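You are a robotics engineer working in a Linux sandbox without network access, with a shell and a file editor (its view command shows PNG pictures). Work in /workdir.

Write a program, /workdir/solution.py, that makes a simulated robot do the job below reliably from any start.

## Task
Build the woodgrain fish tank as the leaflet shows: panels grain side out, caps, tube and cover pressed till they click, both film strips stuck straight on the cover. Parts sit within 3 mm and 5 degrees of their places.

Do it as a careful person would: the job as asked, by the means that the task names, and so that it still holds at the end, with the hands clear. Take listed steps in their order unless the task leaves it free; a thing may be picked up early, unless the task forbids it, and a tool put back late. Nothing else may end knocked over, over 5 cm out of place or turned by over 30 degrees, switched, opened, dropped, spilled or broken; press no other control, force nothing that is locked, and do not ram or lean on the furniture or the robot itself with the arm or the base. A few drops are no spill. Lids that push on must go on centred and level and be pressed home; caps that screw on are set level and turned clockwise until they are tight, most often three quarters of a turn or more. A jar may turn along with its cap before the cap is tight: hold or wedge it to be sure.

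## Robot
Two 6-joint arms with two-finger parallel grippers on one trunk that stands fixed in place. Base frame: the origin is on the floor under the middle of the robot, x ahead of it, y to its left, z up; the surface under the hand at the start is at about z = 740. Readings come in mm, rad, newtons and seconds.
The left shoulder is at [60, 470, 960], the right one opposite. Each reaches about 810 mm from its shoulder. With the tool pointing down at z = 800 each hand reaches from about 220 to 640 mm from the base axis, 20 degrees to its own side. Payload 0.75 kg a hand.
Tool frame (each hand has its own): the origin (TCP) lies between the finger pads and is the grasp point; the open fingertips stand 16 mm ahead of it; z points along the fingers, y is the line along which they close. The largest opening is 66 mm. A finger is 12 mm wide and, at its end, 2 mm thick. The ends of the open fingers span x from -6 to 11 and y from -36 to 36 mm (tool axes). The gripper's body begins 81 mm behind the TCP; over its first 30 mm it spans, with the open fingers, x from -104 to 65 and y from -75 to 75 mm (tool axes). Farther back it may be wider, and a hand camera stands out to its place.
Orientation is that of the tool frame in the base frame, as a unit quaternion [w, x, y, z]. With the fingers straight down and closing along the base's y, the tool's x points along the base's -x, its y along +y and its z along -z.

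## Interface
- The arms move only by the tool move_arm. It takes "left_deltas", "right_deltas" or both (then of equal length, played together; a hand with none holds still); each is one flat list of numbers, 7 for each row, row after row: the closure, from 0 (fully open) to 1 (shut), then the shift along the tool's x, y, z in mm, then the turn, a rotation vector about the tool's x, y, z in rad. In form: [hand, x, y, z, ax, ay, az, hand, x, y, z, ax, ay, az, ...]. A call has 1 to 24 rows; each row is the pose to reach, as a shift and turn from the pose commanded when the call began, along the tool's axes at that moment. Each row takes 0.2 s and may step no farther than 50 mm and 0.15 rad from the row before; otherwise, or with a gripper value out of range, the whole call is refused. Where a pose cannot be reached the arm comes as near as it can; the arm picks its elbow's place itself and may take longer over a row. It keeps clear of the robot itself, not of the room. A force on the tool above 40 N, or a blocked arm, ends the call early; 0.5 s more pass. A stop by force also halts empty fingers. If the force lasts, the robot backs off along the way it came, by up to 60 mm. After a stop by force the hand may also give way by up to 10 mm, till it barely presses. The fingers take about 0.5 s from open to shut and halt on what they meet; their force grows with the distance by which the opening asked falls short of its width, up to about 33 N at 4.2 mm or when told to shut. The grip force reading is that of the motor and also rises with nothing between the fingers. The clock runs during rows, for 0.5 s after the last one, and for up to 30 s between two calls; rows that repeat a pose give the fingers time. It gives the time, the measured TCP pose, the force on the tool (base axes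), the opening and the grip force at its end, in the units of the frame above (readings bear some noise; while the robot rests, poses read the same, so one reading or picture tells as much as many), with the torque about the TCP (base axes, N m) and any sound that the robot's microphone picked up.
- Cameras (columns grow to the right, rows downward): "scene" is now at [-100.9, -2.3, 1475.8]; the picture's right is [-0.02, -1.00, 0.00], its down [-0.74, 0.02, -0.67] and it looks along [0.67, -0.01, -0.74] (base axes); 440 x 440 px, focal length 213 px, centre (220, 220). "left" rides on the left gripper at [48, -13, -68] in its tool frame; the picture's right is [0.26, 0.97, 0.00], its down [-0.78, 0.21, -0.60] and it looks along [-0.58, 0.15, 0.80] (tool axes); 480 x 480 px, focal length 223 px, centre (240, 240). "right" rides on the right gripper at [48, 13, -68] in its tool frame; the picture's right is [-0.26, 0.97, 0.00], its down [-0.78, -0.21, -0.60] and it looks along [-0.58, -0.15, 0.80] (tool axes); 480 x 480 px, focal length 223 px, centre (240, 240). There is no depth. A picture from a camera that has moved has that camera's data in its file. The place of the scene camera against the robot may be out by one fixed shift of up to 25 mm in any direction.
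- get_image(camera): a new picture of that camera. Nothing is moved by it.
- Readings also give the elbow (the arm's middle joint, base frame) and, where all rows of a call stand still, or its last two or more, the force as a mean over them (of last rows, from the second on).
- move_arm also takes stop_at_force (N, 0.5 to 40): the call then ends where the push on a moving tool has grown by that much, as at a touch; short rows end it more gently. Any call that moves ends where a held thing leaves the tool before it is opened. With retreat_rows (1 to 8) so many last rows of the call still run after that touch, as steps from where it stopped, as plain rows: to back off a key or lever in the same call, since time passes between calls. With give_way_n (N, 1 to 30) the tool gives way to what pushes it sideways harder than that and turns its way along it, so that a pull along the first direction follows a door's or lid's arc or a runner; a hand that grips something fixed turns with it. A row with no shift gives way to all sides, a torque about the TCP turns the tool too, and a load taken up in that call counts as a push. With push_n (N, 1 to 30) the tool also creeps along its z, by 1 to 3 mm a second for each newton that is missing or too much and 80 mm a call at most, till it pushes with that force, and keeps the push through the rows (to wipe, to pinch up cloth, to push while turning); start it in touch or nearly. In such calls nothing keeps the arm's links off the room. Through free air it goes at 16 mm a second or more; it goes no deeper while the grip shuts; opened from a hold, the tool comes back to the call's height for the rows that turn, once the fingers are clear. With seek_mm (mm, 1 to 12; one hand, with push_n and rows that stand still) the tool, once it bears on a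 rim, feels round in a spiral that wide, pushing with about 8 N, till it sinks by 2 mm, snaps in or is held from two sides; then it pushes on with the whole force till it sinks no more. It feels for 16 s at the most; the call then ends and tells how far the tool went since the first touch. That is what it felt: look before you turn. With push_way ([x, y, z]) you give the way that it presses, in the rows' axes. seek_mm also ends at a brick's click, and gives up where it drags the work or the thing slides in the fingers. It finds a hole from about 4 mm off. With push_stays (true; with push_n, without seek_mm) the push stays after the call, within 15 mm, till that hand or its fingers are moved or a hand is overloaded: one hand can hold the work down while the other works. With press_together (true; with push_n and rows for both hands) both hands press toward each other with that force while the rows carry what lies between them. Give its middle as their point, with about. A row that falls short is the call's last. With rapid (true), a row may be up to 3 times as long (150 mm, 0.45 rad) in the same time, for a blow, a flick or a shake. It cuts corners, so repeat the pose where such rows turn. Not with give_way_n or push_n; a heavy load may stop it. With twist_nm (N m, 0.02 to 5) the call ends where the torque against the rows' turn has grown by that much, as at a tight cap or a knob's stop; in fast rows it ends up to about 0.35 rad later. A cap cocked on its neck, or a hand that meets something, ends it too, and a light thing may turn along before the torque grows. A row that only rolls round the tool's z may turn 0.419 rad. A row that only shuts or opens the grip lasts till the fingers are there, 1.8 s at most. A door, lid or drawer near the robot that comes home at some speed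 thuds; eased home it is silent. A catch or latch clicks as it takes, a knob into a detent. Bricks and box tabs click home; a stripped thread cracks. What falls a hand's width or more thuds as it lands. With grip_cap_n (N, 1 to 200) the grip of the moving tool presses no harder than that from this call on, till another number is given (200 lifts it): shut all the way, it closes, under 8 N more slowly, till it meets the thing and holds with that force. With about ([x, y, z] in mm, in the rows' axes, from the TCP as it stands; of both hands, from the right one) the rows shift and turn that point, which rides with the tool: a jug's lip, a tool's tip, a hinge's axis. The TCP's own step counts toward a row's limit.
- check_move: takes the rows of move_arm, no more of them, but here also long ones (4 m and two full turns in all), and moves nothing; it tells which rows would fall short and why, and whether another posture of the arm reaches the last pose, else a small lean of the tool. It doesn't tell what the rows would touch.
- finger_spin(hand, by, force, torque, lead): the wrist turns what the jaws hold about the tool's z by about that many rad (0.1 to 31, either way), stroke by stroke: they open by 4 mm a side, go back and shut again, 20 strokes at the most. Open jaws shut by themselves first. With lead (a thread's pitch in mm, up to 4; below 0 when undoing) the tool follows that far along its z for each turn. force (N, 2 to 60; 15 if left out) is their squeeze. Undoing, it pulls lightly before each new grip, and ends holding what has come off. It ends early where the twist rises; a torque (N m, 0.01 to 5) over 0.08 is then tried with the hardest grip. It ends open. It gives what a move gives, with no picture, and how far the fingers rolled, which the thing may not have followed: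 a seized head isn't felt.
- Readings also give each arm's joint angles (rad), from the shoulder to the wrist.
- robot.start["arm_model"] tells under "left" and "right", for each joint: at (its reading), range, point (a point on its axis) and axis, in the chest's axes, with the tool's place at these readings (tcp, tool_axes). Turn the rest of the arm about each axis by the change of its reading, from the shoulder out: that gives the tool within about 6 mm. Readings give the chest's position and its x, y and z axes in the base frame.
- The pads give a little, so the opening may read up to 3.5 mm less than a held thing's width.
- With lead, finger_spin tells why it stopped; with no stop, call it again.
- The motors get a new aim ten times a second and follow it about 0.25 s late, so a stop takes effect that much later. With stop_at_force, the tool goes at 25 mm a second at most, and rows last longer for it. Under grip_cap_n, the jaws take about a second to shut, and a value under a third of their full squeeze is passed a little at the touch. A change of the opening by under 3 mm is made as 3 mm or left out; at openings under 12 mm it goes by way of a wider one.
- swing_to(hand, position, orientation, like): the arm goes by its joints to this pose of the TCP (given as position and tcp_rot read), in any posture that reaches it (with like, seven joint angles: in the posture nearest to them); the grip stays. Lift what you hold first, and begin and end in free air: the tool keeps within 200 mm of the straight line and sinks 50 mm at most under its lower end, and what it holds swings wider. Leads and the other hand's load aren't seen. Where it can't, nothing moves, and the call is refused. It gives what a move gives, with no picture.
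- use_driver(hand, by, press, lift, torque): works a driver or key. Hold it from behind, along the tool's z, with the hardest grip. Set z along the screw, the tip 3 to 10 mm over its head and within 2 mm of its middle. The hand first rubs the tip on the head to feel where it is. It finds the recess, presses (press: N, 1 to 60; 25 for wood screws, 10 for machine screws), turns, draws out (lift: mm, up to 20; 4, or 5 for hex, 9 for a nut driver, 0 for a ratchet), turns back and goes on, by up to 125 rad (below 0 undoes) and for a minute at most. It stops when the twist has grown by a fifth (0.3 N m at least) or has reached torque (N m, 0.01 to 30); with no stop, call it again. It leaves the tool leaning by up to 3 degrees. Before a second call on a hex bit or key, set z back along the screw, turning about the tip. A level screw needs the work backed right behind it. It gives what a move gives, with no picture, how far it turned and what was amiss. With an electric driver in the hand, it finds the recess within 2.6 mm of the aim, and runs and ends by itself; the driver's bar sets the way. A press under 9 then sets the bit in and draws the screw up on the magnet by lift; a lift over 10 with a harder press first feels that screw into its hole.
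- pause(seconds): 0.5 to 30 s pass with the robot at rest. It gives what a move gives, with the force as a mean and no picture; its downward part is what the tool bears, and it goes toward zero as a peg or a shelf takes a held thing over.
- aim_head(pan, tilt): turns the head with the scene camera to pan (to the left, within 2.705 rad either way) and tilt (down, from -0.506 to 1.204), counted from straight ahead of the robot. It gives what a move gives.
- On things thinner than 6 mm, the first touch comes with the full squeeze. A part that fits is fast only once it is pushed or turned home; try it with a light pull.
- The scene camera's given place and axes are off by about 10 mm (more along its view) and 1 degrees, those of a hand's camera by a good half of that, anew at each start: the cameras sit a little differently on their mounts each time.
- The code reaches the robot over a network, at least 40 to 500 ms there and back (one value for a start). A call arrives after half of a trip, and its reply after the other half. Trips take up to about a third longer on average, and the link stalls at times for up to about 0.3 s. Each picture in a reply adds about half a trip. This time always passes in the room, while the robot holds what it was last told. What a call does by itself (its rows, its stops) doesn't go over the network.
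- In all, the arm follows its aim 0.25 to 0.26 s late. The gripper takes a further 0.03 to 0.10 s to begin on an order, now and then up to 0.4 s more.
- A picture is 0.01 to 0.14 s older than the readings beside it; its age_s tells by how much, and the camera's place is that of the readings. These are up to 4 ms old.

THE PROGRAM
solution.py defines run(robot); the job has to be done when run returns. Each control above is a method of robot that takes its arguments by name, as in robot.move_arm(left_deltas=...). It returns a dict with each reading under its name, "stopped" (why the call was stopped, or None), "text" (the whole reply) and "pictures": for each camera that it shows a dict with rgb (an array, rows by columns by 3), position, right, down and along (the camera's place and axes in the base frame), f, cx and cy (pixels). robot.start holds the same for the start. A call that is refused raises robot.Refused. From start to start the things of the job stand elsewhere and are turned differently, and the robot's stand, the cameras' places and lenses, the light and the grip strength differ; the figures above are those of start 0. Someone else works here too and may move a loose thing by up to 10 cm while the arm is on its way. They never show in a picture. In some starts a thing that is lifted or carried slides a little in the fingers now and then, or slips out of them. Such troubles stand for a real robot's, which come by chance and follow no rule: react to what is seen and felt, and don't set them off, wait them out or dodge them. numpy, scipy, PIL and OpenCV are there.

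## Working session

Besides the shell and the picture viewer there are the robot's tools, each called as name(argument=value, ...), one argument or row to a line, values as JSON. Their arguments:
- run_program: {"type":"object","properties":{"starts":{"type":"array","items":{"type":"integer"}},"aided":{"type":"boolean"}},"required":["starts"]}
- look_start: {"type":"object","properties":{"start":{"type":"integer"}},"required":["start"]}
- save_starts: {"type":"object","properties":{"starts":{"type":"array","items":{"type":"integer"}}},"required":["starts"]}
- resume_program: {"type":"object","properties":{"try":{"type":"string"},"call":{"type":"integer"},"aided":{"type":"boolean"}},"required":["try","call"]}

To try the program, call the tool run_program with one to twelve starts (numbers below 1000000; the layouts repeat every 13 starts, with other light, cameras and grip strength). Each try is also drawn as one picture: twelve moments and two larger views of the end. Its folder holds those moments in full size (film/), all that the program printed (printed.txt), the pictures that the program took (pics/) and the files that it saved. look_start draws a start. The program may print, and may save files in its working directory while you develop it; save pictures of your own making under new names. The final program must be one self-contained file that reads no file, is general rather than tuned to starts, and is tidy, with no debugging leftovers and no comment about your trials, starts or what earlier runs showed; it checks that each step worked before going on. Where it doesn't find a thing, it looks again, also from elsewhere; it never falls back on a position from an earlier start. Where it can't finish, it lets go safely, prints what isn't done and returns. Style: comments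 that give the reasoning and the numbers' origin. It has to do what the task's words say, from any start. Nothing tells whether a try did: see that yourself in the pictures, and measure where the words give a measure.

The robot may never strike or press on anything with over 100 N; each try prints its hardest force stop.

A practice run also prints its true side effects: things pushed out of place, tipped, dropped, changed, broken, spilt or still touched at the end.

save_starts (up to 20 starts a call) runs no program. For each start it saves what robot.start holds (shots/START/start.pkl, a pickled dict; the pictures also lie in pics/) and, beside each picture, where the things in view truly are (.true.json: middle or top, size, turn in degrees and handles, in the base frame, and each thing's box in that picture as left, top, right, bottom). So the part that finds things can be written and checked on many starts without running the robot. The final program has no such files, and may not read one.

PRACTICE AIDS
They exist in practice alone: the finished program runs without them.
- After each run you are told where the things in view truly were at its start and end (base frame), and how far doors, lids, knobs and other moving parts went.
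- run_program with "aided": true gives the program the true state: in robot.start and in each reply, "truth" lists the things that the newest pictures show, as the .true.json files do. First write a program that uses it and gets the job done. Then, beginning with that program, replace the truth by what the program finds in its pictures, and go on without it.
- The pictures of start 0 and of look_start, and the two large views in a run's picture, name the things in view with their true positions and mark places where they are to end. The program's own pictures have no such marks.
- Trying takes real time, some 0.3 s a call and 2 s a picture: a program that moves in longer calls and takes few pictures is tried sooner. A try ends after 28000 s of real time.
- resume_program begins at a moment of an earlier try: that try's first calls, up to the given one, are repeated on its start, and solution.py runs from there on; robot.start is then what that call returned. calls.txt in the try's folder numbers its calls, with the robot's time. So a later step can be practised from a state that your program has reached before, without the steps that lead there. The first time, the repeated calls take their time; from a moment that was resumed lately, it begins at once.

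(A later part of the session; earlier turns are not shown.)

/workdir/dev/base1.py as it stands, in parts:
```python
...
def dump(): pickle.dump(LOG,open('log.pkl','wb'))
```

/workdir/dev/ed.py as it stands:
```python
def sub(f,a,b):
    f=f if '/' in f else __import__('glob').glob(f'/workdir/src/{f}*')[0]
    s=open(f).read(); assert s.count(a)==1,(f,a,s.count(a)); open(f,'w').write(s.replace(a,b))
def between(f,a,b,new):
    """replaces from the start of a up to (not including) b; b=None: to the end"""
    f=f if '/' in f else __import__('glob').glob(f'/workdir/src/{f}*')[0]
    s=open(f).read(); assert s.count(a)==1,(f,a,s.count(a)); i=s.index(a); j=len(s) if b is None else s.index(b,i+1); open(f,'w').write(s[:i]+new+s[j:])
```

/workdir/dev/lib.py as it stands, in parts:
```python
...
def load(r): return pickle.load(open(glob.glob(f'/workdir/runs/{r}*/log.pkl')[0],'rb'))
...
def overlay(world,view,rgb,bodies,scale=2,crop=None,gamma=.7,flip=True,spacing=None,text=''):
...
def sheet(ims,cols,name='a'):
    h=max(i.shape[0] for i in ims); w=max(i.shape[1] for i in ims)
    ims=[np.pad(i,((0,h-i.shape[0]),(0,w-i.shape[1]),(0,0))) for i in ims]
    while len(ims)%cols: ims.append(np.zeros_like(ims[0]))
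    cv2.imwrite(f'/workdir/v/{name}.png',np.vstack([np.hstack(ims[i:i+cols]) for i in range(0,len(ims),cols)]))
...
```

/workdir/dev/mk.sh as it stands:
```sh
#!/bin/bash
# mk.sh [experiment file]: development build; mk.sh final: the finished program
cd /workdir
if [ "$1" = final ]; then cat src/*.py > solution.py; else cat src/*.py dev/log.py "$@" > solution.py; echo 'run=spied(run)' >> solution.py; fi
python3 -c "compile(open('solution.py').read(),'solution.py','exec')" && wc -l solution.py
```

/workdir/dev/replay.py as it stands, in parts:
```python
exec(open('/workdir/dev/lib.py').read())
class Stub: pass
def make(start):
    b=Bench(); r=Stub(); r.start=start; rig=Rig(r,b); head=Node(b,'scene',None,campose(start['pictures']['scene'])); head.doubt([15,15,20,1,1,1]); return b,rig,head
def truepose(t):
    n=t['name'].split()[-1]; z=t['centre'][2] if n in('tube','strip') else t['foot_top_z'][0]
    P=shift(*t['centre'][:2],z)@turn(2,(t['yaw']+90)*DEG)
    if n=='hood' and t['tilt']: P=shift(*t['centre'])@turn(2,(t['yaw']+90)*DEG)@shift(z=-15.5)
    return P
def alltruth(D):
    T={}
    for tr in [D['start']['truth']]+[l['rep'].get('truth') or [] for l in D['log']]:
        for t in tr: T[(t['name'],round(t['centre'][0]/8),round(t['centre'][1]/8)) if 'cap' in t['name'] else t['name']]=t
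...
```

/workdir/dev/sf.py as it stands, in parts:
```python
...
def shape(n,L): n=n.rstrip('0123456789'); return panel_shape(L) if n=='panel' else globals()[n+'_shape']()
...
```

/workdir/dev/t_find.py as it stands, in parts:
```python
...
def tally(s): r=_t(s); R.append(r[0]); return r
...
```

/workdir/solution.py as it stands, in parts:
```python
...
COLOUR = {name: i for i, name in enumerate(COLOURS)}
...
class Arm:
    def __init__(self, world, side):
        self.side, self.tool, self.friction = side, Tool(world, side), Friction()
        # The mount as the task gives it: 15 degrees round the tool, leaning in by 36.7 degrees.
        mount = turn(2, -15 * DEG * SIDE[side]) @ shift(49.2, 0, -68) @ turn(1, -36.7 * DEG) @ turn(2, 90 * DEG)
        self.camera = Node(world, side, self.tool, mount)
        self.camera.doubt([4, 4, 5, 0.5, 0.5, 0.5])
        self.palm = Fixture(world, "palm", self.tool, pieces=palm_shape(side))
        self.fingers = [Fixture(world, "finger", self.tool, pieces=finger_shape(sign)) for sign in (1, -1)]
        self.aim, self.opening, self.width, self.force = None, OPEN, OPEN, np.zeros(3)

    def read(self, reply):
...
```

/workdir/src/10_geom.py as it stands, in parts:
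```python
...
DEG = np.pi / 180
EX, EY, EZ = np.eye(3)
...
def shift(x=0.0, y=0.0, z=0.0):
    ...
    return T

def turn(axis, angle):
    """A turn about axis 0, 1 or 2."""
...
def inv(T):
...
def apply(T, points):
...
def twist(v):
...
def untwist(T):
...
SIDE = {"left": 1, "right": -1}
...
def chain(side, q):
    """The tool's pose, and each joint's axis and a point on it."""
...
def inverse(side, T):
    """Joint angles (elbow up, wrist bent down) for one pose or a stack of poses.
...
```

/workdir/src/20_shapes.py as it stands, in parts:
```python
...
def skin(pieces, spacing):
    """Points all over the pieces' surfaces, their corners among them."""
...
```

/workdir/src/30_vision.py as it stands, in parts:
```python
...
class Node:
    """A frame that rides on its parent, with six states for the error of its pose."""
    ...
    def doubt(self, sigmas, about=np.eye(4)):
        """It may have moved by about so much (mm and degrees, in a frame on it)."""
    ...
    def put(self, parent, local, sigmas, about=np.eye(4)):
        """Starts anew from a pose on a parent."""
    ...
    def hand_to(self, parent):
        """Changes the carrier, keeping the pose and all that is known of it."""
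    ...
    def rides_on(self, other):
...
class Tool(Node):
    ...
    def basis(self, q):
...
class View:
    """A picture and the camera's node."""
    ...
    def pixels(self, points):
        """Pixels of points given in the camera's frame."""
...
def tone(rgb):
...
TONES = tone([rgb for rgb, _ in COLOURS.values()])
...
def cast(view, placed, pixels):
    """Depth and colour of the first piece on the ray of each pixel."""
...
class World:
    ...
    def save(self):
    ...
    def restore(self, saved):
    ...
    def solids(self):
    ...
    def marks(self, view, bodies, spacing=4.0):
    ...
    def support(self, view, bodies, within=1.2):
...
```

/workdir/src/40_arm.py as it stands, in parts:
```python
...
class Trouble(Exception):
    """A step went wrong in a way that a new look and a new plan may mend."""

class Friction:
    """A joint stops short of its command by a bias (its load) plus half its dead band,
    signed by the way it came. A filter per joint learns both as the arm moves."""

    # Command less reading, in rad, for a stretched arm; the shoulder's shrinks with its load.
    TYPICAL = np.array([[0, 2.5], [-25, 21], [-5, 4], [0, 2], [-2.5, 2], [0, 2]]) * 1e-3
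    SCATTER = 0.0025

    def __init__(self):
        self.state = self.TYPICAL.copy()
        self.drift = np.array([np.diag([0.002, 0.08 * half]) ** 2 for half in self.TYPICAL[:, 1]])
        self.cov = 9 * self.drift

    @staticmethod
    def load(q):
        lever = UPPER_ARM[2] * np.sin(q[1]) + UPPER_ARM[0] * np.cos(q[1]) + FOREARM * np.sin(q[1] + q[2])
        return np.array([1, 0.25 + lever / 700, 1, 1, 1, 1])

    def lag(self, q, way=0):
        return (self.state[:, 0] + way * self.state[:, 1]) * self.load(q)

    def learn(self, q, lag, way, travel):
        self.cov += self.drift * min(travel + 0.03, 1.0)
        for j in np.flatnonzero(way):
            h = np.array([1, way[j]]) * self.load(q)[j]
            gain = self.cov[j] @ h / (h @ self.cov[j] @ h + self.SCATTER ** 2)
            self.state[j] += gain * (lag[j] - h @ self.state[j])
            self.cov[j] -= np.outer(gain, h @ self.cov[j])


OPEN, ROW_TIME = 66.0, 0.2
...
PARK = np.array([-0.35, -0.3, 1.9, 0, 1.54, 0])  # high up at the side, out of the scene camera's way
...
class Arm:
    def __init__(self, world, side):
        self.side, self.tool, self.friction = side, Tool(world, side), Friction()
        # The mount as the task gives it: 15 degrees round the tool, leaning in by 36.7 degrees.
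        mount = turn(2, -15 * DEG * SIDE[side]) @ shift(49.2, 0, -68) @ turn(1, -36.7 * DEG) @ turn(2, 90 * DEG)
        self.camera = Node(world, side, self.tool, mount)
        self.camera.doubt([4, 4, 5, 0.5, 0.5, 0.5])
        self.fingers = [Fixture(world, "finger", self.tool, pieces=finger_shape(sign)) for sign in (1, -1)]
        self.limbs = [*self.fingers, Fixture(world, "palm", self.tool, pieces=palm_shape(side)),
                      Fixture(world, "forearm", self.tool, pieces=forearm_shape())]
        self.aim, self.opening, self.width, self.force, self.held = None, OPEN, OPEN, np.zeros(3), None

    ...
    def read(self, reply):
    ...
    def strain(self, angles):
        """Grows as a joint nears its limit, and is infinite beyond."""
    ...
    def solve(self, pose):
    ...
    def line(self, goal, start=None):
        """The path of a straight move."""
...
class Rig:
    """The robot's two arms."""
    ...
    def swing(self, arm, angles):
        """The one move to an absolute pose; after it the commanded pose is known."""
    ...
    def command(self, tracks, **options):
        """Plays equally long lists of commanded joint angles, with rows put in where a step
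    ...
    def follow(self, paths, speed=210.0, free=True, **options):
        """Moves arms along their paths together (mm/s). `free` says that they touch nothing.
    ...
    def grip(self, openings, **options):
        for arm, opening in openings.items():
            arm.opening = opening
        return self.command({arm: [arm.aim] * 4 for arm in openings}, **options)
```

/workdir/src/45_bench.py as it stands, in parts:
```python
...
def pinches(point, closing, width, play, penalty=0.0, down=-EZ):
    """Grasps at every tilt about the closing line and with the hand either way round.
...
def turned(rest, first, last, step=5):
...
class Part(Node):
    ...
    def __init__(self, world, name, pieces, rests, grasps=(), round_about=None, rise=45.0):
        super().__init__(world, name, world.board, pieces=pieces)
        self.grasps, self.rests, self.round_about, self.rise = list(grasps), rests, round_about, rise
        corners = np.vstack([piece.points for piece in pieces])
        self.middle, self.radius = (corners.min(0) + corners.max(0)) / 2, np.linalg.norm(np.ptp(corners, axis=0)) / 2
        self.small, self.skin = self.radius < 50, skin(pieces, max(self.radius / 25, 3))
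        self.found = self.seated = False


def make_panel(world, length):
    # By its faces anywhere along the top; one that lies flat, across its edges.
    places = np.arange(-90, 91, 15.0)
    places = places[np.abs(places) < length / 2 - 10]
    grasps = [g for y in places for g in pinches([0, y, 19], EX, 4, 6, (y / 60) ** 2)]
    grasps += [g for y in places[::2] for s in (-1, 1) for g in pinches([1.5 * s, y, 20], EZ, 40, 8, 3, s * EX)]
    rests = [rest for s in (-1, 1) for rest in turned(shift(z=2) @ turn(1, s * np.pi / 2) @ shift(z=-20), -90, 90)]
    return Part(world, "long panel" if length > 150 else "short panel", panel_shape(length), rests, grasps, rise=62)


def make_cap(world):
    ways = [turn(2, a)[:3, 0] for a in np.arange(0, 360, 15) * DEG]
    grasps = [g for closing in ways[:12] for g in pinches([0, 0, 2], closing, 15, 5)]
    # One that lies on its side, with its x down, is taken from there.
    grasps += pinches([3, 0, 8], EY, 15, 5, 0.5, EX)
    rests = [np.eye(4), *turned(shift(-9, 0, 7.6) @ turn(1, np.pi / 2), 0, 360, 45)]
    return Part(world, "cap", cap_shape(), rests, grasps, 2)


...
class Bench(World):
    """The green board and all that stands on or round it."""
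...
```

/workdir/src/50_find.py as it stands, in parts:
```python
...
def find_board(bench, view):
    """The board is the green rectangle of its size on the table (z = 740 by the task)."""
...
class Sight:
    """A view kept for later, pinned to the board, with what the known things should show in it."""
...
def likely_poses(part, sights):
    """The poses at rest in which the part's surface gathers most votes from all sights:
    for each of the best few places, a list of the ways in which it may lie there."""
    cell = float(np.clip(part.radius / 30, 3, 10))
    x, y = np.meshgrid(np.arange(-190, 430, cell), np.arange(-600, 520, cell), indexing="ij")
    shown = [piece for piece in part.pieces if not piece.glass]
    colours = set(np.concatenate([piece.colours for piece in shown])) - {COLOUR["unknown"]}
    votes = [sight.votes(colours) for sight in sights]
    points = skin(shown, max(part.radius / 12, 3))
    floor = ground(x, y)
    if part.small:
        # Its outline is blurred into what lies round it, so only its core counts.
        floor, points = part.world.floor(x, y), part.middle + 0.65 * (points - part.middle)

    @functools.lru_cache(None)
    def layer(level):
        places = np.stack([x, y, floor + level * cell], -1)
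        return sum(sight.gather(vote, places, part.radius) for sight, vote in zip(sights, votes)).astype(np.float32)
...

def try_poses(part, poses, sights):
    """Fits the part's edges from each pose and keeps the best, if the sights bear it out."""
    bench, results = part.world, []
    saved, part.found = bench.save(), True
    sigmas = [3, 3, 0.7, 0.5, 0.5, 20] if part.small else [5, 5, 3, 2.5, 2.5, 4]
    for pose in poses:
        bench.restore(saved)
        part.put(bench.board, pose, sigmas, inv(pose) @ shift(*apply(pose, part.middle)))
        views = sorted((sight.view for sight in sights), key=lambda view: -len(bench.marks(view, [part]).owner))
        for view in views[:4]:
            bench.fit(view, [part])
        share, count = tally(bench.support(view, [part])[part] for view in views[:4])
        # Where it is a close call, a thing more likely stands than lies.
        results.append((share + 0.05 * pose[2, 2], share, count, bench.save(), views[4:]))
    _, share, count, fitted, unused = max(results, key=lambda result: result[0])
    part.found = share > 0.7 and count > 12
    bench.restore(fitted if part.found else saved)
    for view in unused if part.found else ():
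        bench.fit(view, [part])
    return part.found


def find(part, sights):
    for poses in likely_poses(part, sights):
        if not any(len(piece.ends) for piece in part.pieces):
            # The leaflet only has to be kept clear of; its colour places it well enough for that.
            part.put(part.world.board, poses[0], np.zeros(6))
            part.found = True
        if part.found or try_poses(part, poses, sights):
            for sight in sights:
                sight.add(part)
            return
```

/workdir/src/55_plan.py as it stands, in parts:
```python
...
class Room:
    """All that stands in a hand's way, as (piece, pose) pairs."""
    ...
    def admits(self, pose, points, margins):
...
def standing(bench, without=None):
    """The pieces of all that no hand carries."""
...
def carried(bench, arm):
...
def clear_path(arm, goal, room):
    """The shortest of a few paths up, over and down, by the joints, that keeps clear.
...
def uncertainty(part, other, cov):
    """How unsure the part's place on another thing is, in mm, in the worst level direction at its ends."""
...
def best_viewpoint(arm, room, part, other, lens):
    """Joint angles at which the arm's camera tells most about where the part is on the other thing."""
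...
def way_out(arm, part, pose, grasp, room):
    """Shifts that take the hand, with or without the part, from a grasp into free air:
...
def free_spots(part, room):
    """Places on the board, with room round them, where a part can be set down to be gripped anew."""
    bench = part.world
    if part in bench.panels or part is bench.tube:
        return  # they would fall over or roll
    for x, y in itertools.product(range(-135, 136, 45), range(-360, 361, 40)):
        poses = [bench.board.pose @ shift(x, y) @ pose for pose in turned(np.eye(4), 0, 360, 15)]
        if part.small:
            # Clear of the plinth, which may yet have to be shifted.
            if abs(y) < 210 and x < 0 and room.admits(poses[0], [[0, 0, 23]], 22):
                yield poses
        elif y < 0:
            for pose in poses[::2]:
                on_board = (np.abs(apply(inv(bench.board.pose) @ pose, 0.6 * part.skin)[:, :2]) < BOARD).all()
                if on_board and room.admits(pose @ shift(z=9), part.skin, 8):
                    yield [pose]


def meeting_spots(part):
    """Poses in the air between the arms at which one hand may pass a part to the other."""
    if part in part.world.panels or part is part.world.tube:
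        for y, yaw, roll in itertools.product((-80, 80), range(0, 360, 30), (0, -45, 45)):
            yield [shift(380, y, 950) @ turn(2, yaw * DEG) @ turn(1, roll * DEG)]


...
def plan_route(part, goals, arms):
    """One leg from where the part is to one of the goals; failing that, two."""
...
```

View /workdir/v/a.png

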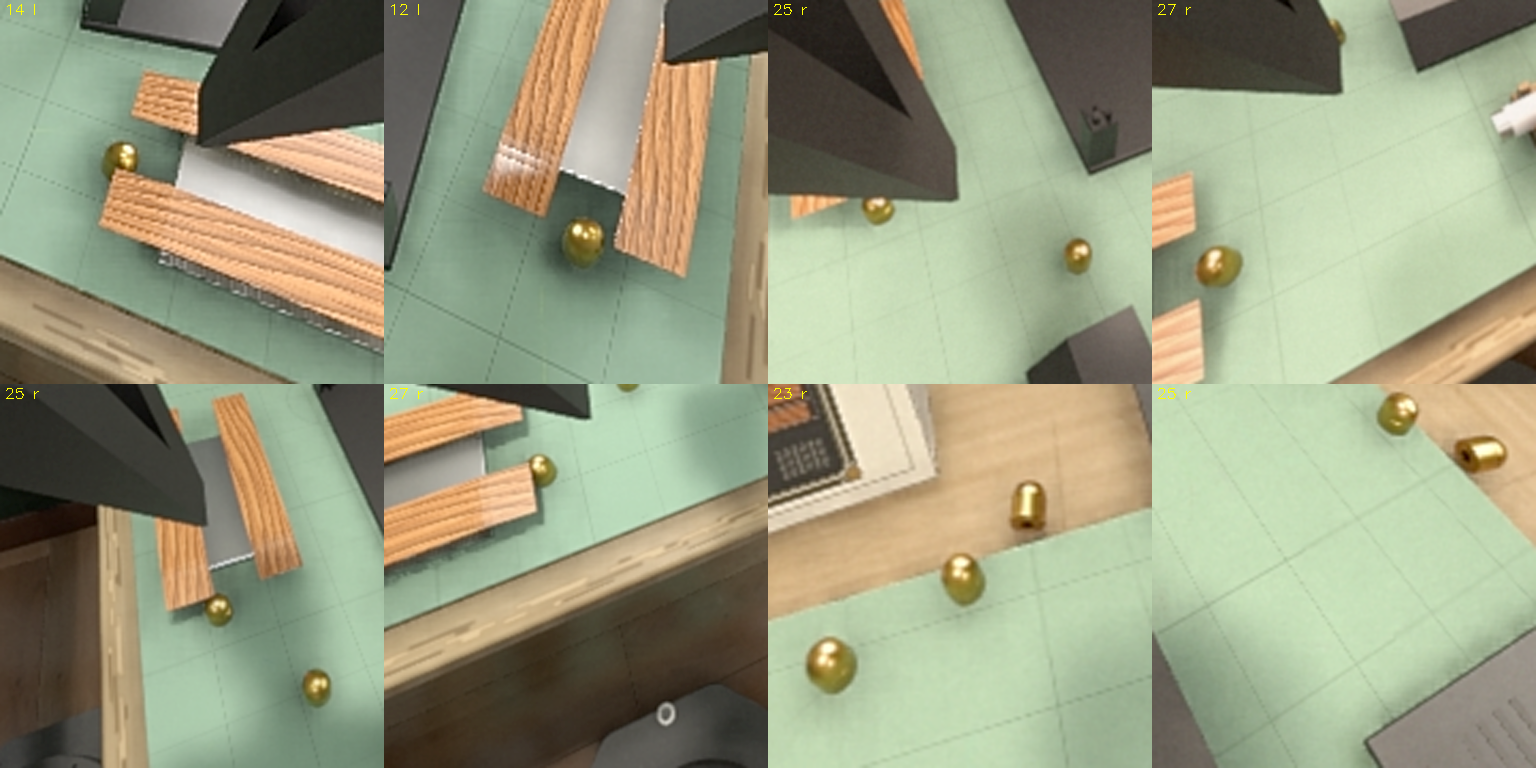

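```bash
cd /workdir && python3 - <<'EOF'
exec(open('dev/ed.py').read())
between('55','    for x, y in itertools.product(range(-135','def meeting_spots','''    for x, y in itertools.product(range(-120, 121, 40), range(-360, 361, 40)):
        spot = bench.board.pose @ shift(x, y)
        if not part.small:
            poses = [spot @ pose for pose in turned(np.eye(4), 0, 360, 30)]
            yield from ([pose] for pose in poses if room.admits(pose @ shift(z=9), part.skin, 8))
        elif abs(y) < 210 and room.admits(spot, [[0, 0, 23]], 22):
            if part.pose[2, 2] < 0.5:
                yield from ([spot @ rest] for rest in part.rests[1:])
            yield [spot @ pose for pose in turned(np.eye(4), 0, 360, 15)]


''')
sub('45','''    grasps = [g for closing in ways[:12] for g in pinches([0, 0, 2], closing, 15, 5)]
''','''    grasps = [g for closing in ways for g in pinches([0, 0, 2], closing, 15, 5)]
    # Where room is short, it is taken higher up and with less play.
    grasps += [g for closing in ways for g in pinches([0, 0, 5], closing, 15, 3, 1.5)]
''')
sub('45','np.arange(0, 360, 15) * DEG]','np.arange(0, 180, 15) * DEG]')
sub('45','''        self.found = self.seated = False
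''','''        self.found = self.seated = False

    @property
    def group(self):
        """The part and all that is built on it."""
        return [part for part in self.world.parts if part.rides_on(self)]

    def mark(self, found):
        for part in self.group:
            part.found = found

    def unsettle(self, mm):
        """It may have slid by about so much: between the pads, or on what it stands on."""
        if self.hand:
            self.doubt(mm * np.array([1, 0.1, 1, 0.2, 2, 0.2]), inv(self.local) @ shift(*TIP))
        else:
            self.doubt(mm * np.array([1, 1, 0.1, 0.05, 0.05, 0.5]), inv(self.pose) @ shift(*self.pose[:3, 3]))
''')
sub('50','''    shown = [piece for piece in part.pieces if not piece.glass]
    colours = set(np.concatenate([piece.colours for piece in shown])) - {COLOUR["unknown"]}
    votes = [sight.votes(colours) for sight in sights]
    points = skin(shown, max(part.radius / 12, 3))
''','''    shown = {body: [piece for piece in body.pieces if not piece.glass] for body in part.group}
    colours = {colour for pieces in shown.values() for piece in pieces for colour in piece.colours} - {COLOUR["unknown"]}
    votes = [sight.votes(colours) for sight in sights]
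    points = np.vstack([apply(inv(part.pose) @ body.pose, skin(pieces, max(part.radius / 12, 3)))
                        for body, pieces in shown.items()])
''')
between('50','def try_poses',None,'''def try_poses(part, poses, sights):
    """Fits the part's edges from each pose and keeps the best, if the sights bear it out."""
    bench, group, results = part.world, part.group, []
    saved = bench.save()
    part.mark(True)
    sigmas = [3, 3, 0.7, 0.5, 0.5, 20] if part.small else [5, 5, 3, 2.5, 2.5, 4]
    for pose in poses:
        bench.restore(saved)
        part.put(bench.board, pose, sigmas, inv(pose) @ shift(*apply(pose, part.middle)))
        views = sorted((sight.view for sight in sights), key=lambda view: -len(bench.marks(view, group).owner))
        for view in views[:4]:
            bench.fit(view, group)
        share, count = tally(support for view in views[:4] for support in bench.support(view, group).values())
        # Where it is a close call, a thing more likely stands than lies.
        results.append((share + 0.05 * pose[2, 2], share, count, bench.save(), views[4:]))
    _, share, count, fitted, unused = max(results, key=lambda result: result[0])
    part.mark(share > 0.72 and count > 12)
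    bench.restore(fitted if part.found else saved)
    for view in unused if part.found else ():
        bench.fit(view, group)
    return part.found


def find(part, sights):
    """Tries the part where it last was, if that is known, and then wherever its colour shows."""
    board = part.world.board
    if part is part.world.leaflet:
        # It only has to be kept clear of; its colour places it well enough for that.
        part.put(board, next(likely_poses(part, sights))[0], np.zeros(6))
        part.mark(True)
    else:
        last = [] if part.small or np.allclose(part.local, np.eye(4)) else [[inv(board.pose) @ part.pose]]
        any(try_poses(part, poses, sights) for poses in itertools.chain(last, likely_poses(part, sights)))
    for sight, body in itertools.product(sights, part.group if part.found else ()):
        sight.add(body)


''')
sub('40','''class Friction:''','''def require(condition, complaint):
    if not condition:
        raise Trouble(complaint)


class Friction:''')
sub('40','self.force, self.held = None, OPEN, OPEN, np.zeros(3), None','self.force = None, OPEN, OPEN, np.zeros(3)\n        self.held = self.grasp = None')
EOF
cat > src/60_skills.py <<'EOF'
# ----------------------------------------------------------------------------
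# Looking and getting about
# ----------------------------------------------------------------------------

# Postures of the left hand from which its camera overlooks its half of the table, high above
# all things: x, y, z, then heading, tilt and roll in degrees. The right hand mirrors them.
# They differ in every joint, so the same pictures calibrate the arm.
LOOKOUTS = ((480, 250, 990, -100, -10, 10), (420, 120, 980, -60, 10, 20), (300, 120, 970, -20, 0, -30),
            (300, 330, 1000, -10, 0, 0), (540, 190, 1000, -10, 10, -10), (500, 380, 1000, 0, 0, -25))


class Scout:
    """Keeps the bench's model true to what the cameras show."""

    def __init__(self, robot):
        self.robot, self.bench = robot, Bench()
        self.rig = Rig(robot, self.bench)
        scene = robot.start["pictures"]["scene"]
        pose = shift(*scene["position"])
        pose[:3, :3] = Rotation.from_matrix(np.transpose([scene["right"], scene["down"], scene["along"]])).as_matrix()
        self.head = Node(self.bench, "scene", None, pose)
        self.head.doubt([15, 15, 20, 1, 1, 1])
        self.lenses = {arm: View(robot.start["pictures"][arm.side], arm.camera) for arm in self.rig.arms}

    def picture(self, camera):
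        return View(self.robot.get_image(camera=camera.name)["pictures"][camera.name], camera)

    def room(self, arm, more=()):
        return Room(standing(self.bench) + carried(self.bench, self.rig.other(arm)) + list(more))

    def travel(self, arm, angles):
        require(np.isfinite(arm.strain(angles)), "out of reach")
        if np.abs(angles - arm.tool.angles).max() < 0.03:
            return
        path = clear_path(arm, angles, self.room(arm))
        require(path, "no clear way")
        require(self.rig.follow({arm: path}, 150 if arm.held else 210), "stopped on the way")

    def stand_aside(self, arm):
        """Takes an arm out of the other's way."""
        self.travel(arm, np.r_[0.1, PARK[1:3], arm.tool.angles[3:] if arm.held else PARK[3:]])

    def look(self, camera):
        """Updates the filter from a new picture. A part that isn't where it was expected is
        sought nearby, and failing that counts as lost."""
        bench, view = self.bench, self.picture(camera)
        bodies = [finger for arm in self.rig.arms for finger in arm.fingers] + bench.bodies()
        saved = bench.save()
        supports = bench.fit(view, bodies)
        seen = {part: tally(supports[body] for body in part.group) for part in bench.parts if part.found and not part.seated}
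        strays = [part for part, (share, count) in seen.items() if share < 0.55 and count * (1 - share) > 8]
        if strays:
            bench.restore(saved)
            supports = bench.fit(view, [body for body in bodies if not any(map(body.rides_on, strays))])
        for part in strays:
            saved = bench.save()
            part.unsettle(5 if part.hand else 12)
            supports.update(bench.fit(view, part.group))
            share, count = tally(supports[body] for body in part.group)
            if share < 0.7 or count < seen[part][1] / 2:
                bench.restore(saved)
                part.mark(False)
        view.supports = supports
        return view

    def lookout(self, arm, index):
        x, y, z, heading, tilt, roll = LOOKOUTS[index] * np.array([1, SIDE[arm.side]] * 3)
        return inverse(arm.side, shift(x, y, z) @ turn(2, heading * DEG) @ turn(1, np.pi - tilt * DEG) @ turn(2, roll * DEG))

    def get_bearings(self):
        """Finds the board, and each hand camera's place against it, from scratch."""
        bench = self.bench
        for arm in self.rig.arms:
            self.rig.swing(arm, PARK)
        view = self.picture(self.head)
        find_board(bench, view)
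        require(bench.fit(view, bench.bodies())[bench.board][0] > 0.5, "the board isn't in sight")
        sights = [Sight(bench, view)]
        for part in (bench.leaflet, bench.plinth):
            find(part, sights)
        for arm in self.rig.arms:
            for index in range(len(LOOKOUTS)):
                self.travel(arm, self.lookout(arm, index))
                view, saved = self.picture(arm.camera), bench.save()
                bench.fit(view, arm.fingers)
                shares = [share for share, count in bench.fit(view, bench.bodies()).values() if count > 15]
                if len(shares) > 2 and np.mean(shares) > 0.78:
                    break
                bench.restore(saved)
            else:
                raise Trouble(f"the {arm.side} camera's pictures don't match the scene")
            sights.append(Sight(bench, view))
        self.search(sights, 4)

    def search(self, sights=(), at_least=1):
        """Looks from one lookout after another till all parts are found."""
        bench, arms = self.bench, [arm for arm in self.rig.arms if not arm.held]
        order = range(1 if sights else 0, len(LOOKOUTS))
        if not sights:
            for arm in self.rig.arms:
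                self.stand_aside(arm)
            sights = [Sight(bench, self.look(self.head))]
        for batch in (order[:at_least + 1], order[at_least + 1:]):
            for arm in arms if batch else ():
                for index in batch:
                    self.travel(arm, self.lookout(arm, index))
                    sights.append(Sight(bench, self.look(arm.camera)))
                self.stand_aside(arm)
            for sight in sights:
                sight.predict(bench)
            for part in bench.parts:
                if not part.found and not part.seated:
                    find(part, sights)
            if all(part.found for part in bench.parts):
                break


EOF
python3 - <<'EOF'
exec(open('/workdir/dev/ed.py').read())
between('50','        self.depth, self.colour = np.full(self.grid','    def votes','''        self.predict(bench)
        tones = tone(view.colours(self.grid))
        plain = np.isfinite(self.depth) & np.isin(self.colour, [COLOUR["board"], COLOUR["table"]])
        self.tones = tones - np.median((tones - TONES[self.colour])[plain], 0)

    def predict(self, bench):
        self.depth, self.colour = np.full(self.grid.shape[:2], np.inf), np.zeros(self.grid.shape[:2], int)
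        self.draw(self.view.hands)
        for body in bench.solids():
            if not body.hand:
                self.add(body)

    def add(self, body):
        self.draw([(piece, inv(self.view.camera.pose) @ body.pose) for piece in body.pieces])

    def draw(self, placed):
        depth, colour = (a.reshape(self.depth.shape) for a in cast(self.view, placed, self.grid.reshape(-1, 2)))
        self.depth, self.colour = np.minimum(depth, self.depth), np.where(depth < self.depth, colour, self.colour)

''')
EOF
cat > src/65_handle.py <<'EOF'
# ----------------------------------------------------------------------------
# Taking, passing and setting down
# ----------------------------------------------------------------------------

class Handler(Scout):
    def reach(self, arm, pose, speed=70.0, within=1.5, tries=3):
        """A straight move through free air, repeated while the readings show it to be off."""
        for _ in range(tries):
            require(self.rig.follow({arm: arm.line(pose)}, speed), "stopped on the way")
            if np.linalg.norm(untwist(inv(pose) @ arm.tool.pose) * [1, 1, 1, 80, 80, 80]) < within:
                break

    def clasp(self, arm, part, grasp):
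        """Shuts the fingers. They centre the part and turn its faces to theirs."""
        self.rig.grip({arm: 0.0})
        # The pads give by up to 3.5 mm.
        if not max(grasp.width - 4.5, 0.3) < arm.width < grasp.width + 2.5:
            self.rig.grip({arm: grasp.opening})
            return False
        off = untwist(shift(*-TIP) @ inv(arm.tool.pose) @ part.pose @ grasp.pose @ shift(*TIP))
        local = shift(*TIP) @ twist(off * [1, 0, 1, 0, 1, 0]) @ shift(*-TIP) @ inv(grasp.pose)
        part.put(arm.tool, local, [1.5, 0.5, 1.5, 1, 2, 1], inv(local) @ shift(*TIP))
        arm.held, arm.grasp = part, grasp
        return True

    def approach(self, part, arm, grasp):
        """Brings the open hand over the part, looks closely, and goes down round it."""
        def way():
            require(part.found, f"the {part.name} has been moved")
            shifts = way_out(arm, part, part.pose, grasp, Room(standing(self.bench, part)))
            require(shifts, f"no room round the {part.name}")
            return shifts

        self.stand_aside(self.rig.other(arm))
        self.rig.grip({arm: OPEN})
        for _ in range(2):
            hover = shift(*way()[-1]) @ part.pose @ grasp.pose
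            self.travel(arm, arm.solve(hover))
            self.look(arm.camera)
            shifts = way()
            if np.linalg.norm(hover[:3, 3] - shifts[-1] - (part.pose @ grasp.pose)[:3, 3]) < 6:
                break
        self.rig.grip({arm: grasp.opening})
        for step in shifts[-2::-1]:
            self.reach(arm, shift(*step) @ part.pose @ grasp.pose)
        self.reach(arm, part.pose @ grasp.pose)
        return shifts

    def withdraw(self, arm, shifts):
        start = arm.tool.pose
        for step in shifts:
            self.reach(arm, shift(*step) @ start, tries=1)

    def pick(self, part, arm, grasp):
        shifts = self.approach(part, arm, grasp)
        gripped = self.clasp(arm, part, grasp)
        self.withdraw(arm, shifts)
        require(gripped, f"missed the {part.name}")
        self.look(arm.camera)

    def watch(self, arm, part, host, goal):
        """Brings the other hand's camera to where it best sees the part go to its goal."""
        other = self.rig.other(arm)
        room = self.room(other, arm.pieces(arm.solve(goal @ inv(part.local)), arm.grasp.opening))
        angles = best_viewpoint(other, room, part, host, self.lenses[other])
        require(angles is not None, "no place to look from")
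        self.rig.grip({other: OPEN})
        self.travel(other, angles)
        return other.camera


EOF
python3 - <<'EOF'
exec(open('/workdir/dev/ed.py').read())
sub('40','''        for arm, opening in openings.items():
            arm.opening = opening
        return self.command({arm: [arm.aim] * 4 for arm in openings}, **options)
''','''        if any(arm.opening != opening for arm, opening in openings.items()):
            for arm, opening in openings.items():
                arm.opening = opening
            self.command({arm: [arm.aim] * 4 for arm in openings}, **options)
''')
EOF
cat > dev/log.py <<'EOF'
# ---- development only ----
import pickle, time, traceback, sys
np.set_printoptions(precision=1, suppress=True, linewidth=200)
LOG=[]; OUT=open('dbg.txt','w')
def dbg(*a): print(f'[{len(LOG)}]',*a,file=OUT,flush=True)
def s6(T): return untwist(T)*[1,1,1,1/DEG,1/DEG,1/DEG]
class Spy:
    def __init__(s,r): s.r=r; s.start=r.start; s.Refused=r.Refused; s.truth=r.start.get('truth'); s.t=0
    def __getattr__(s,n):
        def f(**kw):
            t=time.time(); rep=getattr(s.r,n)(**kw); s.t+=time.time()-t
            if rep.get('truth'): s.truth=rep['truth']
            LOG.append(dict(name=n,kw=kw,rep=dict(rep)))
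            extra=[l for l in rep['text'].split('\n') if l and not l.startswith(('clock','left_','right_','chest','head pan','left joints','right joints'))]
            if n!='get_image' and (extra or rep.get('stopped')): dbg('  >>',rep.get('stopped'),'|',' / '.join(extra)[:300])
            return rep
        return f
def note(**kw): LOG[-1].update(kw)
def snapshot(w): return [(w.nodes.index(n.parent) if n.parent else None,n.local.copy(),getattr(n,'joints',None),n.found) for n in w.nodes]
_fit=World.fit
def fit(w,view,bodies,*a,**k):
    e=view.entry if view.hands is None else None
    if e is not None and 'before' not in e: e['before']=(w.cov.astype(np.float32),snapshot(w))
    s=_fit(w,view,bodies,*a,**k)
    if e is not None: e['after']=snapshot(w)
    return s
World.fit=fit
_vi=View.__init__
def vi(v,*a): _vi(v,*a); v.entry=LOG[-1] if LOG and LOG[-1]['name']=='get_image' else None
View.__init__=vi
_look=Scout.look
def look(s,camera,*a,**k):
    v=_look(s,camera,*a,**k); v.entry['after']=snapshot(s.bench); sh,n=tally(v.supports.values())
    dbg(f'  look {camera.name[0]} {sh:.2f}/{n:.0f}',*[f"{b.name}{'*' if b.hand else ''}{'' if b.found else '(LOST)'} {x[0]:.2f}/{x[1]:.0f}" for b,x in v.supports.items() if (x[1]>7 and x[0]<.7) or not b.found or (b.hand and b.name!='finger')])
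    return v
Scout.look=look
def traced(cls,name,fmt=None):
    f=getattr(cls,name) if cls else globals()[name]
    def g(*a,**k):
        if not fmt: dbg(name,*[getattr(x,'name',None) or x.side for x in a if isinstance(x,(Node,Arm))]); return f(*a,**k)
        t=time.time(); r=f(*a,**k); dbg(name,fmt(r,*a),f'{time.time()-t:.0f}s' if time.time()-t>2 else ''); return r
    setattr(cls,name,g) if cls else globals().__setitem__(name,g)
traced(None,'find',lambda r,p,s:f'{p.name} {p.found} {s6(p.local).round()}')
traced(None,'plan_route',lambda r,p,*a:p.name+' '+' + '.join(f'{l.arm.side} {l.cost:.1f} at {l.grasp.pose[:3,3].round()} dir {l.grasp.pose[:3,2]} to {l.goal[:3,3].round()}' for l in r or []))
for _n in ('search','pick'): traced(Handler,_n)
_tr=Trouble.__init__
def tr(s,*a): _tr(s,*a); dbg('TROUBLE',*a)
Trouble.__init__=tr
def spied(f):
    def run(robot):
        r=Spy(robot); t=time.time()
        try: f(r)
        except Exception: print(traceback.format_exc()[-600:]); dbg(traceback.format_exc())
        finally:
            pickle.dump(dict(start=dict(robot.start),log=LOG),open('log.pkl','wb'))
            print('calls',len(LOG),'pics',sum(l['name']=='get_image' for l in LOG),'real',round(time.time()-t),'in calls',round(r.t))
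    return run
EOF
cat > dev/ov.py <<'EOF'
# ov.py run cols size call[:name[:half]][-] ...   pictures with the fitted edges ('-' at the end: without)
exec(open('/workdir/dev/replay.py').read())
def setstate(b,snap):
    for n,(par,loc,q,found) in zip(b.nodes,snap):
        n.parent=None if par is None else b.nodes[par]; n.local=loc; n.found=found
        if q is not None: n.joints=q; n.weights=n.basis(q)
if __name__=='__main__':
  D=load(sys.argv[1]); b,rig,head=make(D['start']); ims=[]; size=int(sys.argv[3])
  for a in sys.argv[4:]:
    plain=a.endswith('-'); i,*z=a.rstrip('-').split(':'); e=D['log'][int(i)-1]; (k,p),=e['rep']['pictures'].items()
    v=View(p,head if k=='scene' else getattr(rig,k).camera); setstate(b,e['after'] if 'after' in e else next(l['after'] for l in D['log'][int(i)::-1] if 'after' in l))
    B=[f for a_ in rig.arms for f in a_.fingers]+b.bodies(); crop=None; w=v.size
    if z:
        w=2*int(z[-1])
        if len(z)==3: u=[int(z[0]),int(z[1])]
        else:
            X=getattr(rig,z[0]).tool.pose[:3,3] if z[0] in SIDE else [apply(q.pose,q.middle) for q in b.parts if (q.hand if z[0]=='held' else z[0] in q.name)][0]
            u=v.pixels(apply(inv(v.camera.pose),X)); u=u if k=='scene' else v.size-1-u
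        crop=(*u,w)
    ims.append(overlay(b,v,p['rgb'],[] if plain else B,size/w,crop,flip=k!='scene',text=f'{i} {k[0]}')[:size,:size])
  sheet(ims,int(sys.argv[2]))
EOF
sed -i "s|^def load(r).*|def load(r): return pickle.load(open((glob.glob(f'/workdir/runs/{r}/log.pkl') or glob.glob(f'/workdir/runs/{r}*/log.pkl'))[0],'rb'))|" dev/lib.py
cat > exp/e3.py <<'EOF'
def run(robot):
    import os; dbg(os.getcwd(),os.path.exists('/workdir/runs'),os.cpu_count(),os.environ.get('OPENBLAS_NUM_THREADS'),os.environ.get('OMP_NUM_THREADS'))
    h=Handler(robot); b,rig=h.bench,h.rig
    h.get_bearings()
    p=b.panels[3]; seat=shift(-67.5,0,8)
    leg=plan_route(p,[b.plinth.pose@seat],rig.arms)[0]; a=leg.arm
    h.pick(p,a,leg.grasp); dbg('width',a.width,s6(p.local@leg.grasp.pose))
    tool=lambda z:b.plinth.pose@seat@shift(z=z)@inv(p.local)
    err=lambda:s6(inv(b.plinth.pose@seat)@p.pose)
    h.travel(a,a.solve(tool(62))); h.look(a.camera); dbg(err(),uncertainty(p,b.plinth,b.cov))
    cam=h.watch(a,p,b.plinth,b.plinth.pose@seat); h.look(cam); dbg(err(),uncertainty(p,b.plinth,b.cov))
    for z in (52,44,44,36,28,15,3,-2):
        rig.follow({a:a.line(tool(z))},40,free=z>40); e=err(); p.unsettle(.3); h.look(cam); dbg(z,e,err(),uncertainty(p,b.plinth,b.cov),a.force)
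        if z==44: h.look(a.camera); dbg(z,err(),uncertainty(p,b.plinth,b.cov))
        if err()[2]>z+6: break
    rig.grip({a:16.}); p.hand_to(b.plinth); a.held=None; h.withdraw(a,[50*EZ]); h.look(cam)
EOF
dev/mk.sh exp/e3.py
```

```text
1720 solution.py
```

run_program(
  starts=[2,9],
  aided=true,
)

```text
start 2: the program ran to its end; ended at 136 s after 62 calls; force stops 0; side effects: none; picture: runs/012_start2/film.png
truly, at the start (base frame, mm): fish tank plinth middle [500.0, 50.0, 777.0], turned -90.0 degrees; long woodgrain panel middle [394.0, 330.0, 777.0], turned -90.0 degrees; long woodgrain panel middle [432.0, 330.0, 777.0], turned -90.0 degrees; short woodgrain panel middle [318.0, 330.0, 777.0], turned -90.0 degrees; short woodgrain panel middle [356.0, 330.0, 777.0], turned -90.0 degrees; small clear tank middle [537.0, 320.0, 809.0], turned -90.0 degrees; small tank hood middle [540.0, -250.0, 764.0], turned -90.0 degrees; small woodgrain film strip middle [310.0, 50.0, 772.0], turned -90.0 degrees; small woodgrain film strip middle [365.0, 50.0, 772.0], turned -90.0 degrees; corner cap middle [366.0, 191.0, 758.0], turned 52.0 degrees; corner cap middle [359.0, -83.0, 758.0], turned 98.0 degrees; corner cap middle [415.0, -102.0, 758.0], turned -90.0 degrees; corner cap middle [364.0, -127.0, 758.0], turned 159.0 degrees; lamp tube middle [335.0, -250.0, 768.0], turned -90.0 degrees; light cover middle [417.0, -250.0, 764.0], turned -90.0 degrees; waxed film block middle [338.0, 50.0, 761.0], turned -90.0 degrees
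truly, at the end (base frame, mm): fish tank plinth middle [500.0, 50.0, 777.0], turned -90.0 degrees; long woodgrain panel middle [394.0, 330.0, 777.0], turned -90.0 degrees; long woodgrain panel middle [433.0, 50.0, 777.0], turned -90.0 degrees; short woodgrain panel middle [318.0, 330.0, 777.0], turned -90.0 degrees; short woodgrain panel middle [356.0, 330.0, 777.0], turned -90.0 degrees; small clear tank middle [537.0, 320.0, 809.0], turned -90.0 degrees; small tank hood middle [540.0, -250.0, 764.0], turned -90.0 degrees; small woodgrain film strip middle [310.0, 50.0, 772.0], turned -90.0 degrees; small woodgrain film strip middle [365.0, 50.0, 772.0], turned -90.0 degrees; corner cap middle [359.0, -83.0, 758.0], turned 98.0 degrees; corner cap middle [415.0, -102.0, 758.0], turned -90.0 degrees; corner cap middle [364.0, -127.0, 758.0], turned 159.0 degrees; lamp tube middle [335.0, -250.0, 768.0], turned -90.0 degrees; light cover middle [417.0, -250.0, 764.0], turned -90.0 degrees; green project board middle [445.0, 50.0, 744.0], turned -90.0 degrees; waxed film block middle [338.0, 50.0, 761.0], turned -90.0 degrees
calls 62 pics 28 real 159 in calls 136

start 9: the program ran to its end; ended at 115 s after 63 calls; force stops 0; side effects: none; picture: runs/012_start9/film.png
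truly, at the start (base frame, mm): fish tank plinth middle [483.0, 58.0, 777.0], turned 87.0 degrees; long woodgrain panel middle [395.0, 324.0, 777.0], turned -90.0 degrees; long woodgrain panel middle [433.0, 324.0, 777.0], turned -90.0 degrees; short woodgrain panel middle [319.0, 324.0, 777.0], turned -90.0 degrees; short woodgrain panel middle [357.0, 324.0, 777.0], turned -90.0 degrees; small clear tank middle [538.0, 313.0, 809.0], turned -90.0 degrees; small tank hood middle [538.0, -257.0, 764.0], turned -90.0 degrees; small woodgrain film strip middle [309.0, 44.0, 772.0], turned -90.0 degrees; small woodgrain film strip middle [364.0, 44.0, 772.0], turned -90.0 degrees; corner cap middle [287.0, -153.0, 758.0], turned 79.0 degrees; corner cap middle [385.0, -129.0, 758.0], turned 89.0 degrees; corner cap middle [566.0, -88.0, 758.0], turned 179.0 degrees; corner cap middle [439.0, -131.0, 758.0], turned 167.0 degrees; lamp tube middle [333.0, -256.0, 768.0], turned -90.0 degrees; light cover middle [415.0, -256.0, 764.0], turned -90.0 degrees; waxed film block middle [337.0, 44.0, 761.0], turned -90.0 degrees
truly, at the end (base frame, mm): fish tank plinth middle [483.0, 58.0, 777.0], turned 87.0 degrees; long woodgrain panel middle [394.0, 324.0, 777.0], turned -90.0 degrees; long woodgrain panel middle [416.0, 62.0, 777.0], turned -93.0 degrees; short woodgrain panel middle [318.0, 324.0, 777.0], turned -90.0 degrees; short woodgrain panel middle [356.0, 324.0, 777.0], turned -90.0 degrees; small clear tank middle [538.0, 313.0, 809.0], turned -90.0 degrees; small tank hood middle [538.0, -257.0, 764.0], turned -90.0 degrees; small woodgrain film strip middle [309.0, 44.0, 772.0], turned -90.0 degrees; small woodgrain film strip middle [364.0, 44.0,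 772.0], turned -90.0 degrees; corner cap middle [287.0, -153.0, 758.0], turned 79.0 degrees; corner cap middle [385.0, -129.0, 758.0], turned 89.0 degrees; corner cap middle [566.0, -88.0, 758.0], turned 179.0 degrees; corner cap middle [439.0, -131.0, 758.0], turned 167.0 degrees; light cover middle [415.0, -256.0, 764.0], turned -90.0 degrees; green project board middle [444.0, 43.0, 744.0], turned -90.0 degrees; waxed film block middle [337.0, 44.0, 761.0], turned -90.0 degrees
calls 63 pics 28 real 139 in calls 118
```

```bash
cd /workdir && tar czf bak/01.tgz src dev exp && cat runs/012_start2/dbg.txt; grep -v -e look -e find runs/012_start9/dbg.txt
```

```text
[0] /workdir/runs/012_start2 True 2 1 1
[3] find leaflet True [316.  21.  -9.   0.   0.  -5.] 
[3] find plinth True [57. -0. -2. -0.  1. -0.] 
[7] search
[9]   look l 0.87/729 finger* 0.04/26 finger* 0.10/20
[11]   look l 0.95/719
[13]   look l 0.90/742 finger* 0.63/92
[15]   look l 0.93/425
[17]   look l 0.78/456 finger* 0.45/95 plinth(LOST) 0.41/27
[20]   look r 0.90/425
[22]   look r 0.94/449 film strip 0.55/20
[24]   look r 0.87/389 finger* 0.60/86
[26]   look r 0.94/313
[28]   look r 0.79/291 finger* 0.39/87
[29] find plinth True [56. -0. -1.  0.  0. -0.] 
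[29] find hood True [  96. -300.   -0.   -0.   -0.   -0.] 
[29] find cover True [ -28. -300.   -1.    0.    0.   -0.] 
[29] find tank True [ 93. 270.  -1.   0.   0.   0.] 
[29] find cap True [ -86. -133.   -0.    0.    0.    1.] 
[29] find cap True [ -81. -177.    0.    0.    0.    2.] 
[29] find cap True [ -30. -152.   -0.    0.   -0.   -5.] 
[29] find cap True [-79. 141.   0.   0.  -0.  -3.] 
[29] plan_route long panel left 0.2 at [ 0.  1. 36.] dir [ 0.  -0.1 -1. ] to [429.  49. 755.] 
[29] pick long panel left
[31]   look l 0.92/815
[36]   look l 0.86/504 finger* 0.68/47 long panel* 0.72/184
[36] width 2.7 [ 0.   0.4  1.   0.5  0.1 -0.3]
[38]   look l 0.81/442 finger* 0.56/41 long panel* 0.66/186
[38] [-0.2  1.3 59.2  0.1  0.4 -0. ] 1.5730200183664353
[41]   look r 0.90/644 finger* 0.55/20 finger* 0.64/55 long panel* 0.97/122
[41] [-0.4  1.6 61.6  0.4  0.1  0. ] 0.297899224913762
[43]   look r 0.90/626 finger* 0.58/19 finger* 0.61/54 long panel* 0.96/120
[43] 52 [-0.5  0.7 47.6  0.3  0.3  0. ] [-0.3  0.7 47.8  0.5  0.1  0. ] 0.30749879139501135 [ 2.  -2.8 -0.5]
[45]   look r 0.90/621 finger* 0.63/19 finger* 0.60/53 long panel* 0.97/120
[45] 44 [ 0.2  0.4 44.3  0.2 -0.1 -0.2] [ 0.3  0.4 44.4  0.1 -0.2 -0.2] 0.3234139550549203 [-2.1  2.  -0.1]
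[46]   look l 0.78/399 finger* 0.61/41 long panel* 0.62/185
[46] 44 [ 0.2  0.4 44.4  0.1 -0.1 -0.1] 0.24361928043787037
[48]   look r 0.90/621 finger* 0.53/19 finger* 0.61/54 long panel* 0.97/117
[48] 44 [ 0.7 -0.1 44.3  0.  -0.1  0. ] [ 0.7 -0.2 44.3 -0.1 -0.2  0.1] 0.260079901823474 [-0.1  0.2  0.1]
[49]   look l 0.78/408 finger* 0.57/40 long panel* 0.63/185
[49] 44 [ 0.7 -0.2 44.3 -0.1 -0.1  0. ] 0.23772527551679146
[51]   look r 0.90/639 finger* 0.60/53 long panel* 0.95/122
[51] 36 [ 0.1  0.1 35.1 -0.1  0.   0.1] [ 0.1  0.3 34.9 -0.  -0.   0.1] 0.25524915470343007 [-0.9  1.3 -1. ]
[53]   look r 0.91/646 finger* 0.56/18 finger* 0.60/53 long panel* 0.96/114
[53] 28 [ 0.1  1.  27.4 -0.  -0.  -0. ] [ 0.2  0.7 27.7  0.  -0.1  0. ] 0.2912901935589429 [-2.5  2.3 -2.1]
[55]   look r 0.89/737 finger* 0.57/14 finger* 0.60/53 long panel* 0.86/149
[55] 15 [-0.   0.3 13.8  0.1  0.1  0. ] [ 0.1  0.6 13.2 -0.1  0.   0. ] 0.3318629648946139 [-0.3 -0.7 -0.6]
[57]   look r 0.90/747 finger* 0.59/54 long panel* 0.87/145
[57] 3 [ 0.4  0.6  3.9 -0.1  0.  -0.1] [ 0.6  0.4  3.9 -0.1 -0.1 -0.1] 0.3877502782143998 [-2.8  2.5 -0.1]
[59]   look r 0.89/704 finger* 0.62/55 long panel* 0.80/94
[59] -2 [ 1.  -0.1  0.1 -0.2 -0.1 -0. ] [ 0.8  0.  -0.3  0.1 -0.1 -0. ] 0.4803992853449253 [ 0.  -1.4  0.4]
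[62]   look r 0.92/741 finger* 0.58/53
[0] /workdir/runs/012_start9 True 2 1 1
[7] search
[29] plan_route long panel left 0.2 at [ 0.  1. 36.] dir [ 0.  -0.1 -1. ] to [415.  63. 757.] 
[29] pick long panel left
[38] width 2.7 [-0.8  0.2  0.6  0.1 -1.1  0.1]
[40] [ 1.1  4.3 59.7 -0.2  0.8 -0.1] 1.5700753085390802
[42] [ 1.6  5.  62.3  1.1  0.4  0.1] 0.3089296683956206
[44] 52 [ 0.5  2.1 50.   0.3  0.1 -0.1] [ 0.8  2.1 50.2  0.4 -0.  -0. ] 0.3741351883391264 [-2.7  2.3 -2.1]
[46] 44 [ 0.3  0.1 42.6  0.2  0.1 -0. ] [ 0.6 -0.2 42.7  0.1 -0.  -0. ] 0.3712935644973226 [ 2.1 -0.8 -0.8]
[47] 44 [ 0.3 -0.2 42.8  0.1  0.3 -0.1] 0.2655647920077342
[49] 44 [ 0.6 -0.1 43.2 -0.1  0.1 -0. ] [ 0.6 -0.  43.2  0.1 -0.  -0. ] 0.2847846834294379 [-1.9  2.6 -2.2]
[50] 44 [ 0.  -0.1 43.3  0.1  0.2 -0. ] 0.2530289286733332
[52] 36 [ 0.4 -0.1 37.1  0.   0.1 -0. ] [ 0.7 -0.2 37.6 -0.  -0.  -0. ] 0.2758843674495808 [-3.8  3.3 -1.1]
[54] 28 [ 0.9 -0.7 26.7 -0.1 -0.1  0.1] [ 0.8 -0.7 26.1 -0.2 -0.2  0.1] 0.33263887044792795 [ 2.4 -3.9 -1.5]
[56] 15 [ 0.3  0.5 17.2 -0.3 -0.2  0. ] [ 0.5  0.4 17.1 -0.3 -0.4  0. ] 0.3718551817526104 [-1.8  1.1 -1.5]
[58] 3 [ 0.9  0.3  4.3 -0.2 -0.1  0. ] [ 1.   0.2  4.2 -0.2 -0.2  0. ] 0.45415506621147916 [-1.7  0.4  0.2]
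[60] -2 [ 0.5  0.1 -0.1 -0.1  0.   0.1] [ 0.3  0.1 -0.1 -0.   0.   0.1] 0.5471174670859558 [-3.7  2.8 -0.1]
```

```bash
cd /workdir && python3 dev/ov.py 012_start2 3 500 9 17 38 46 45 59
```

```text
(no output)
```

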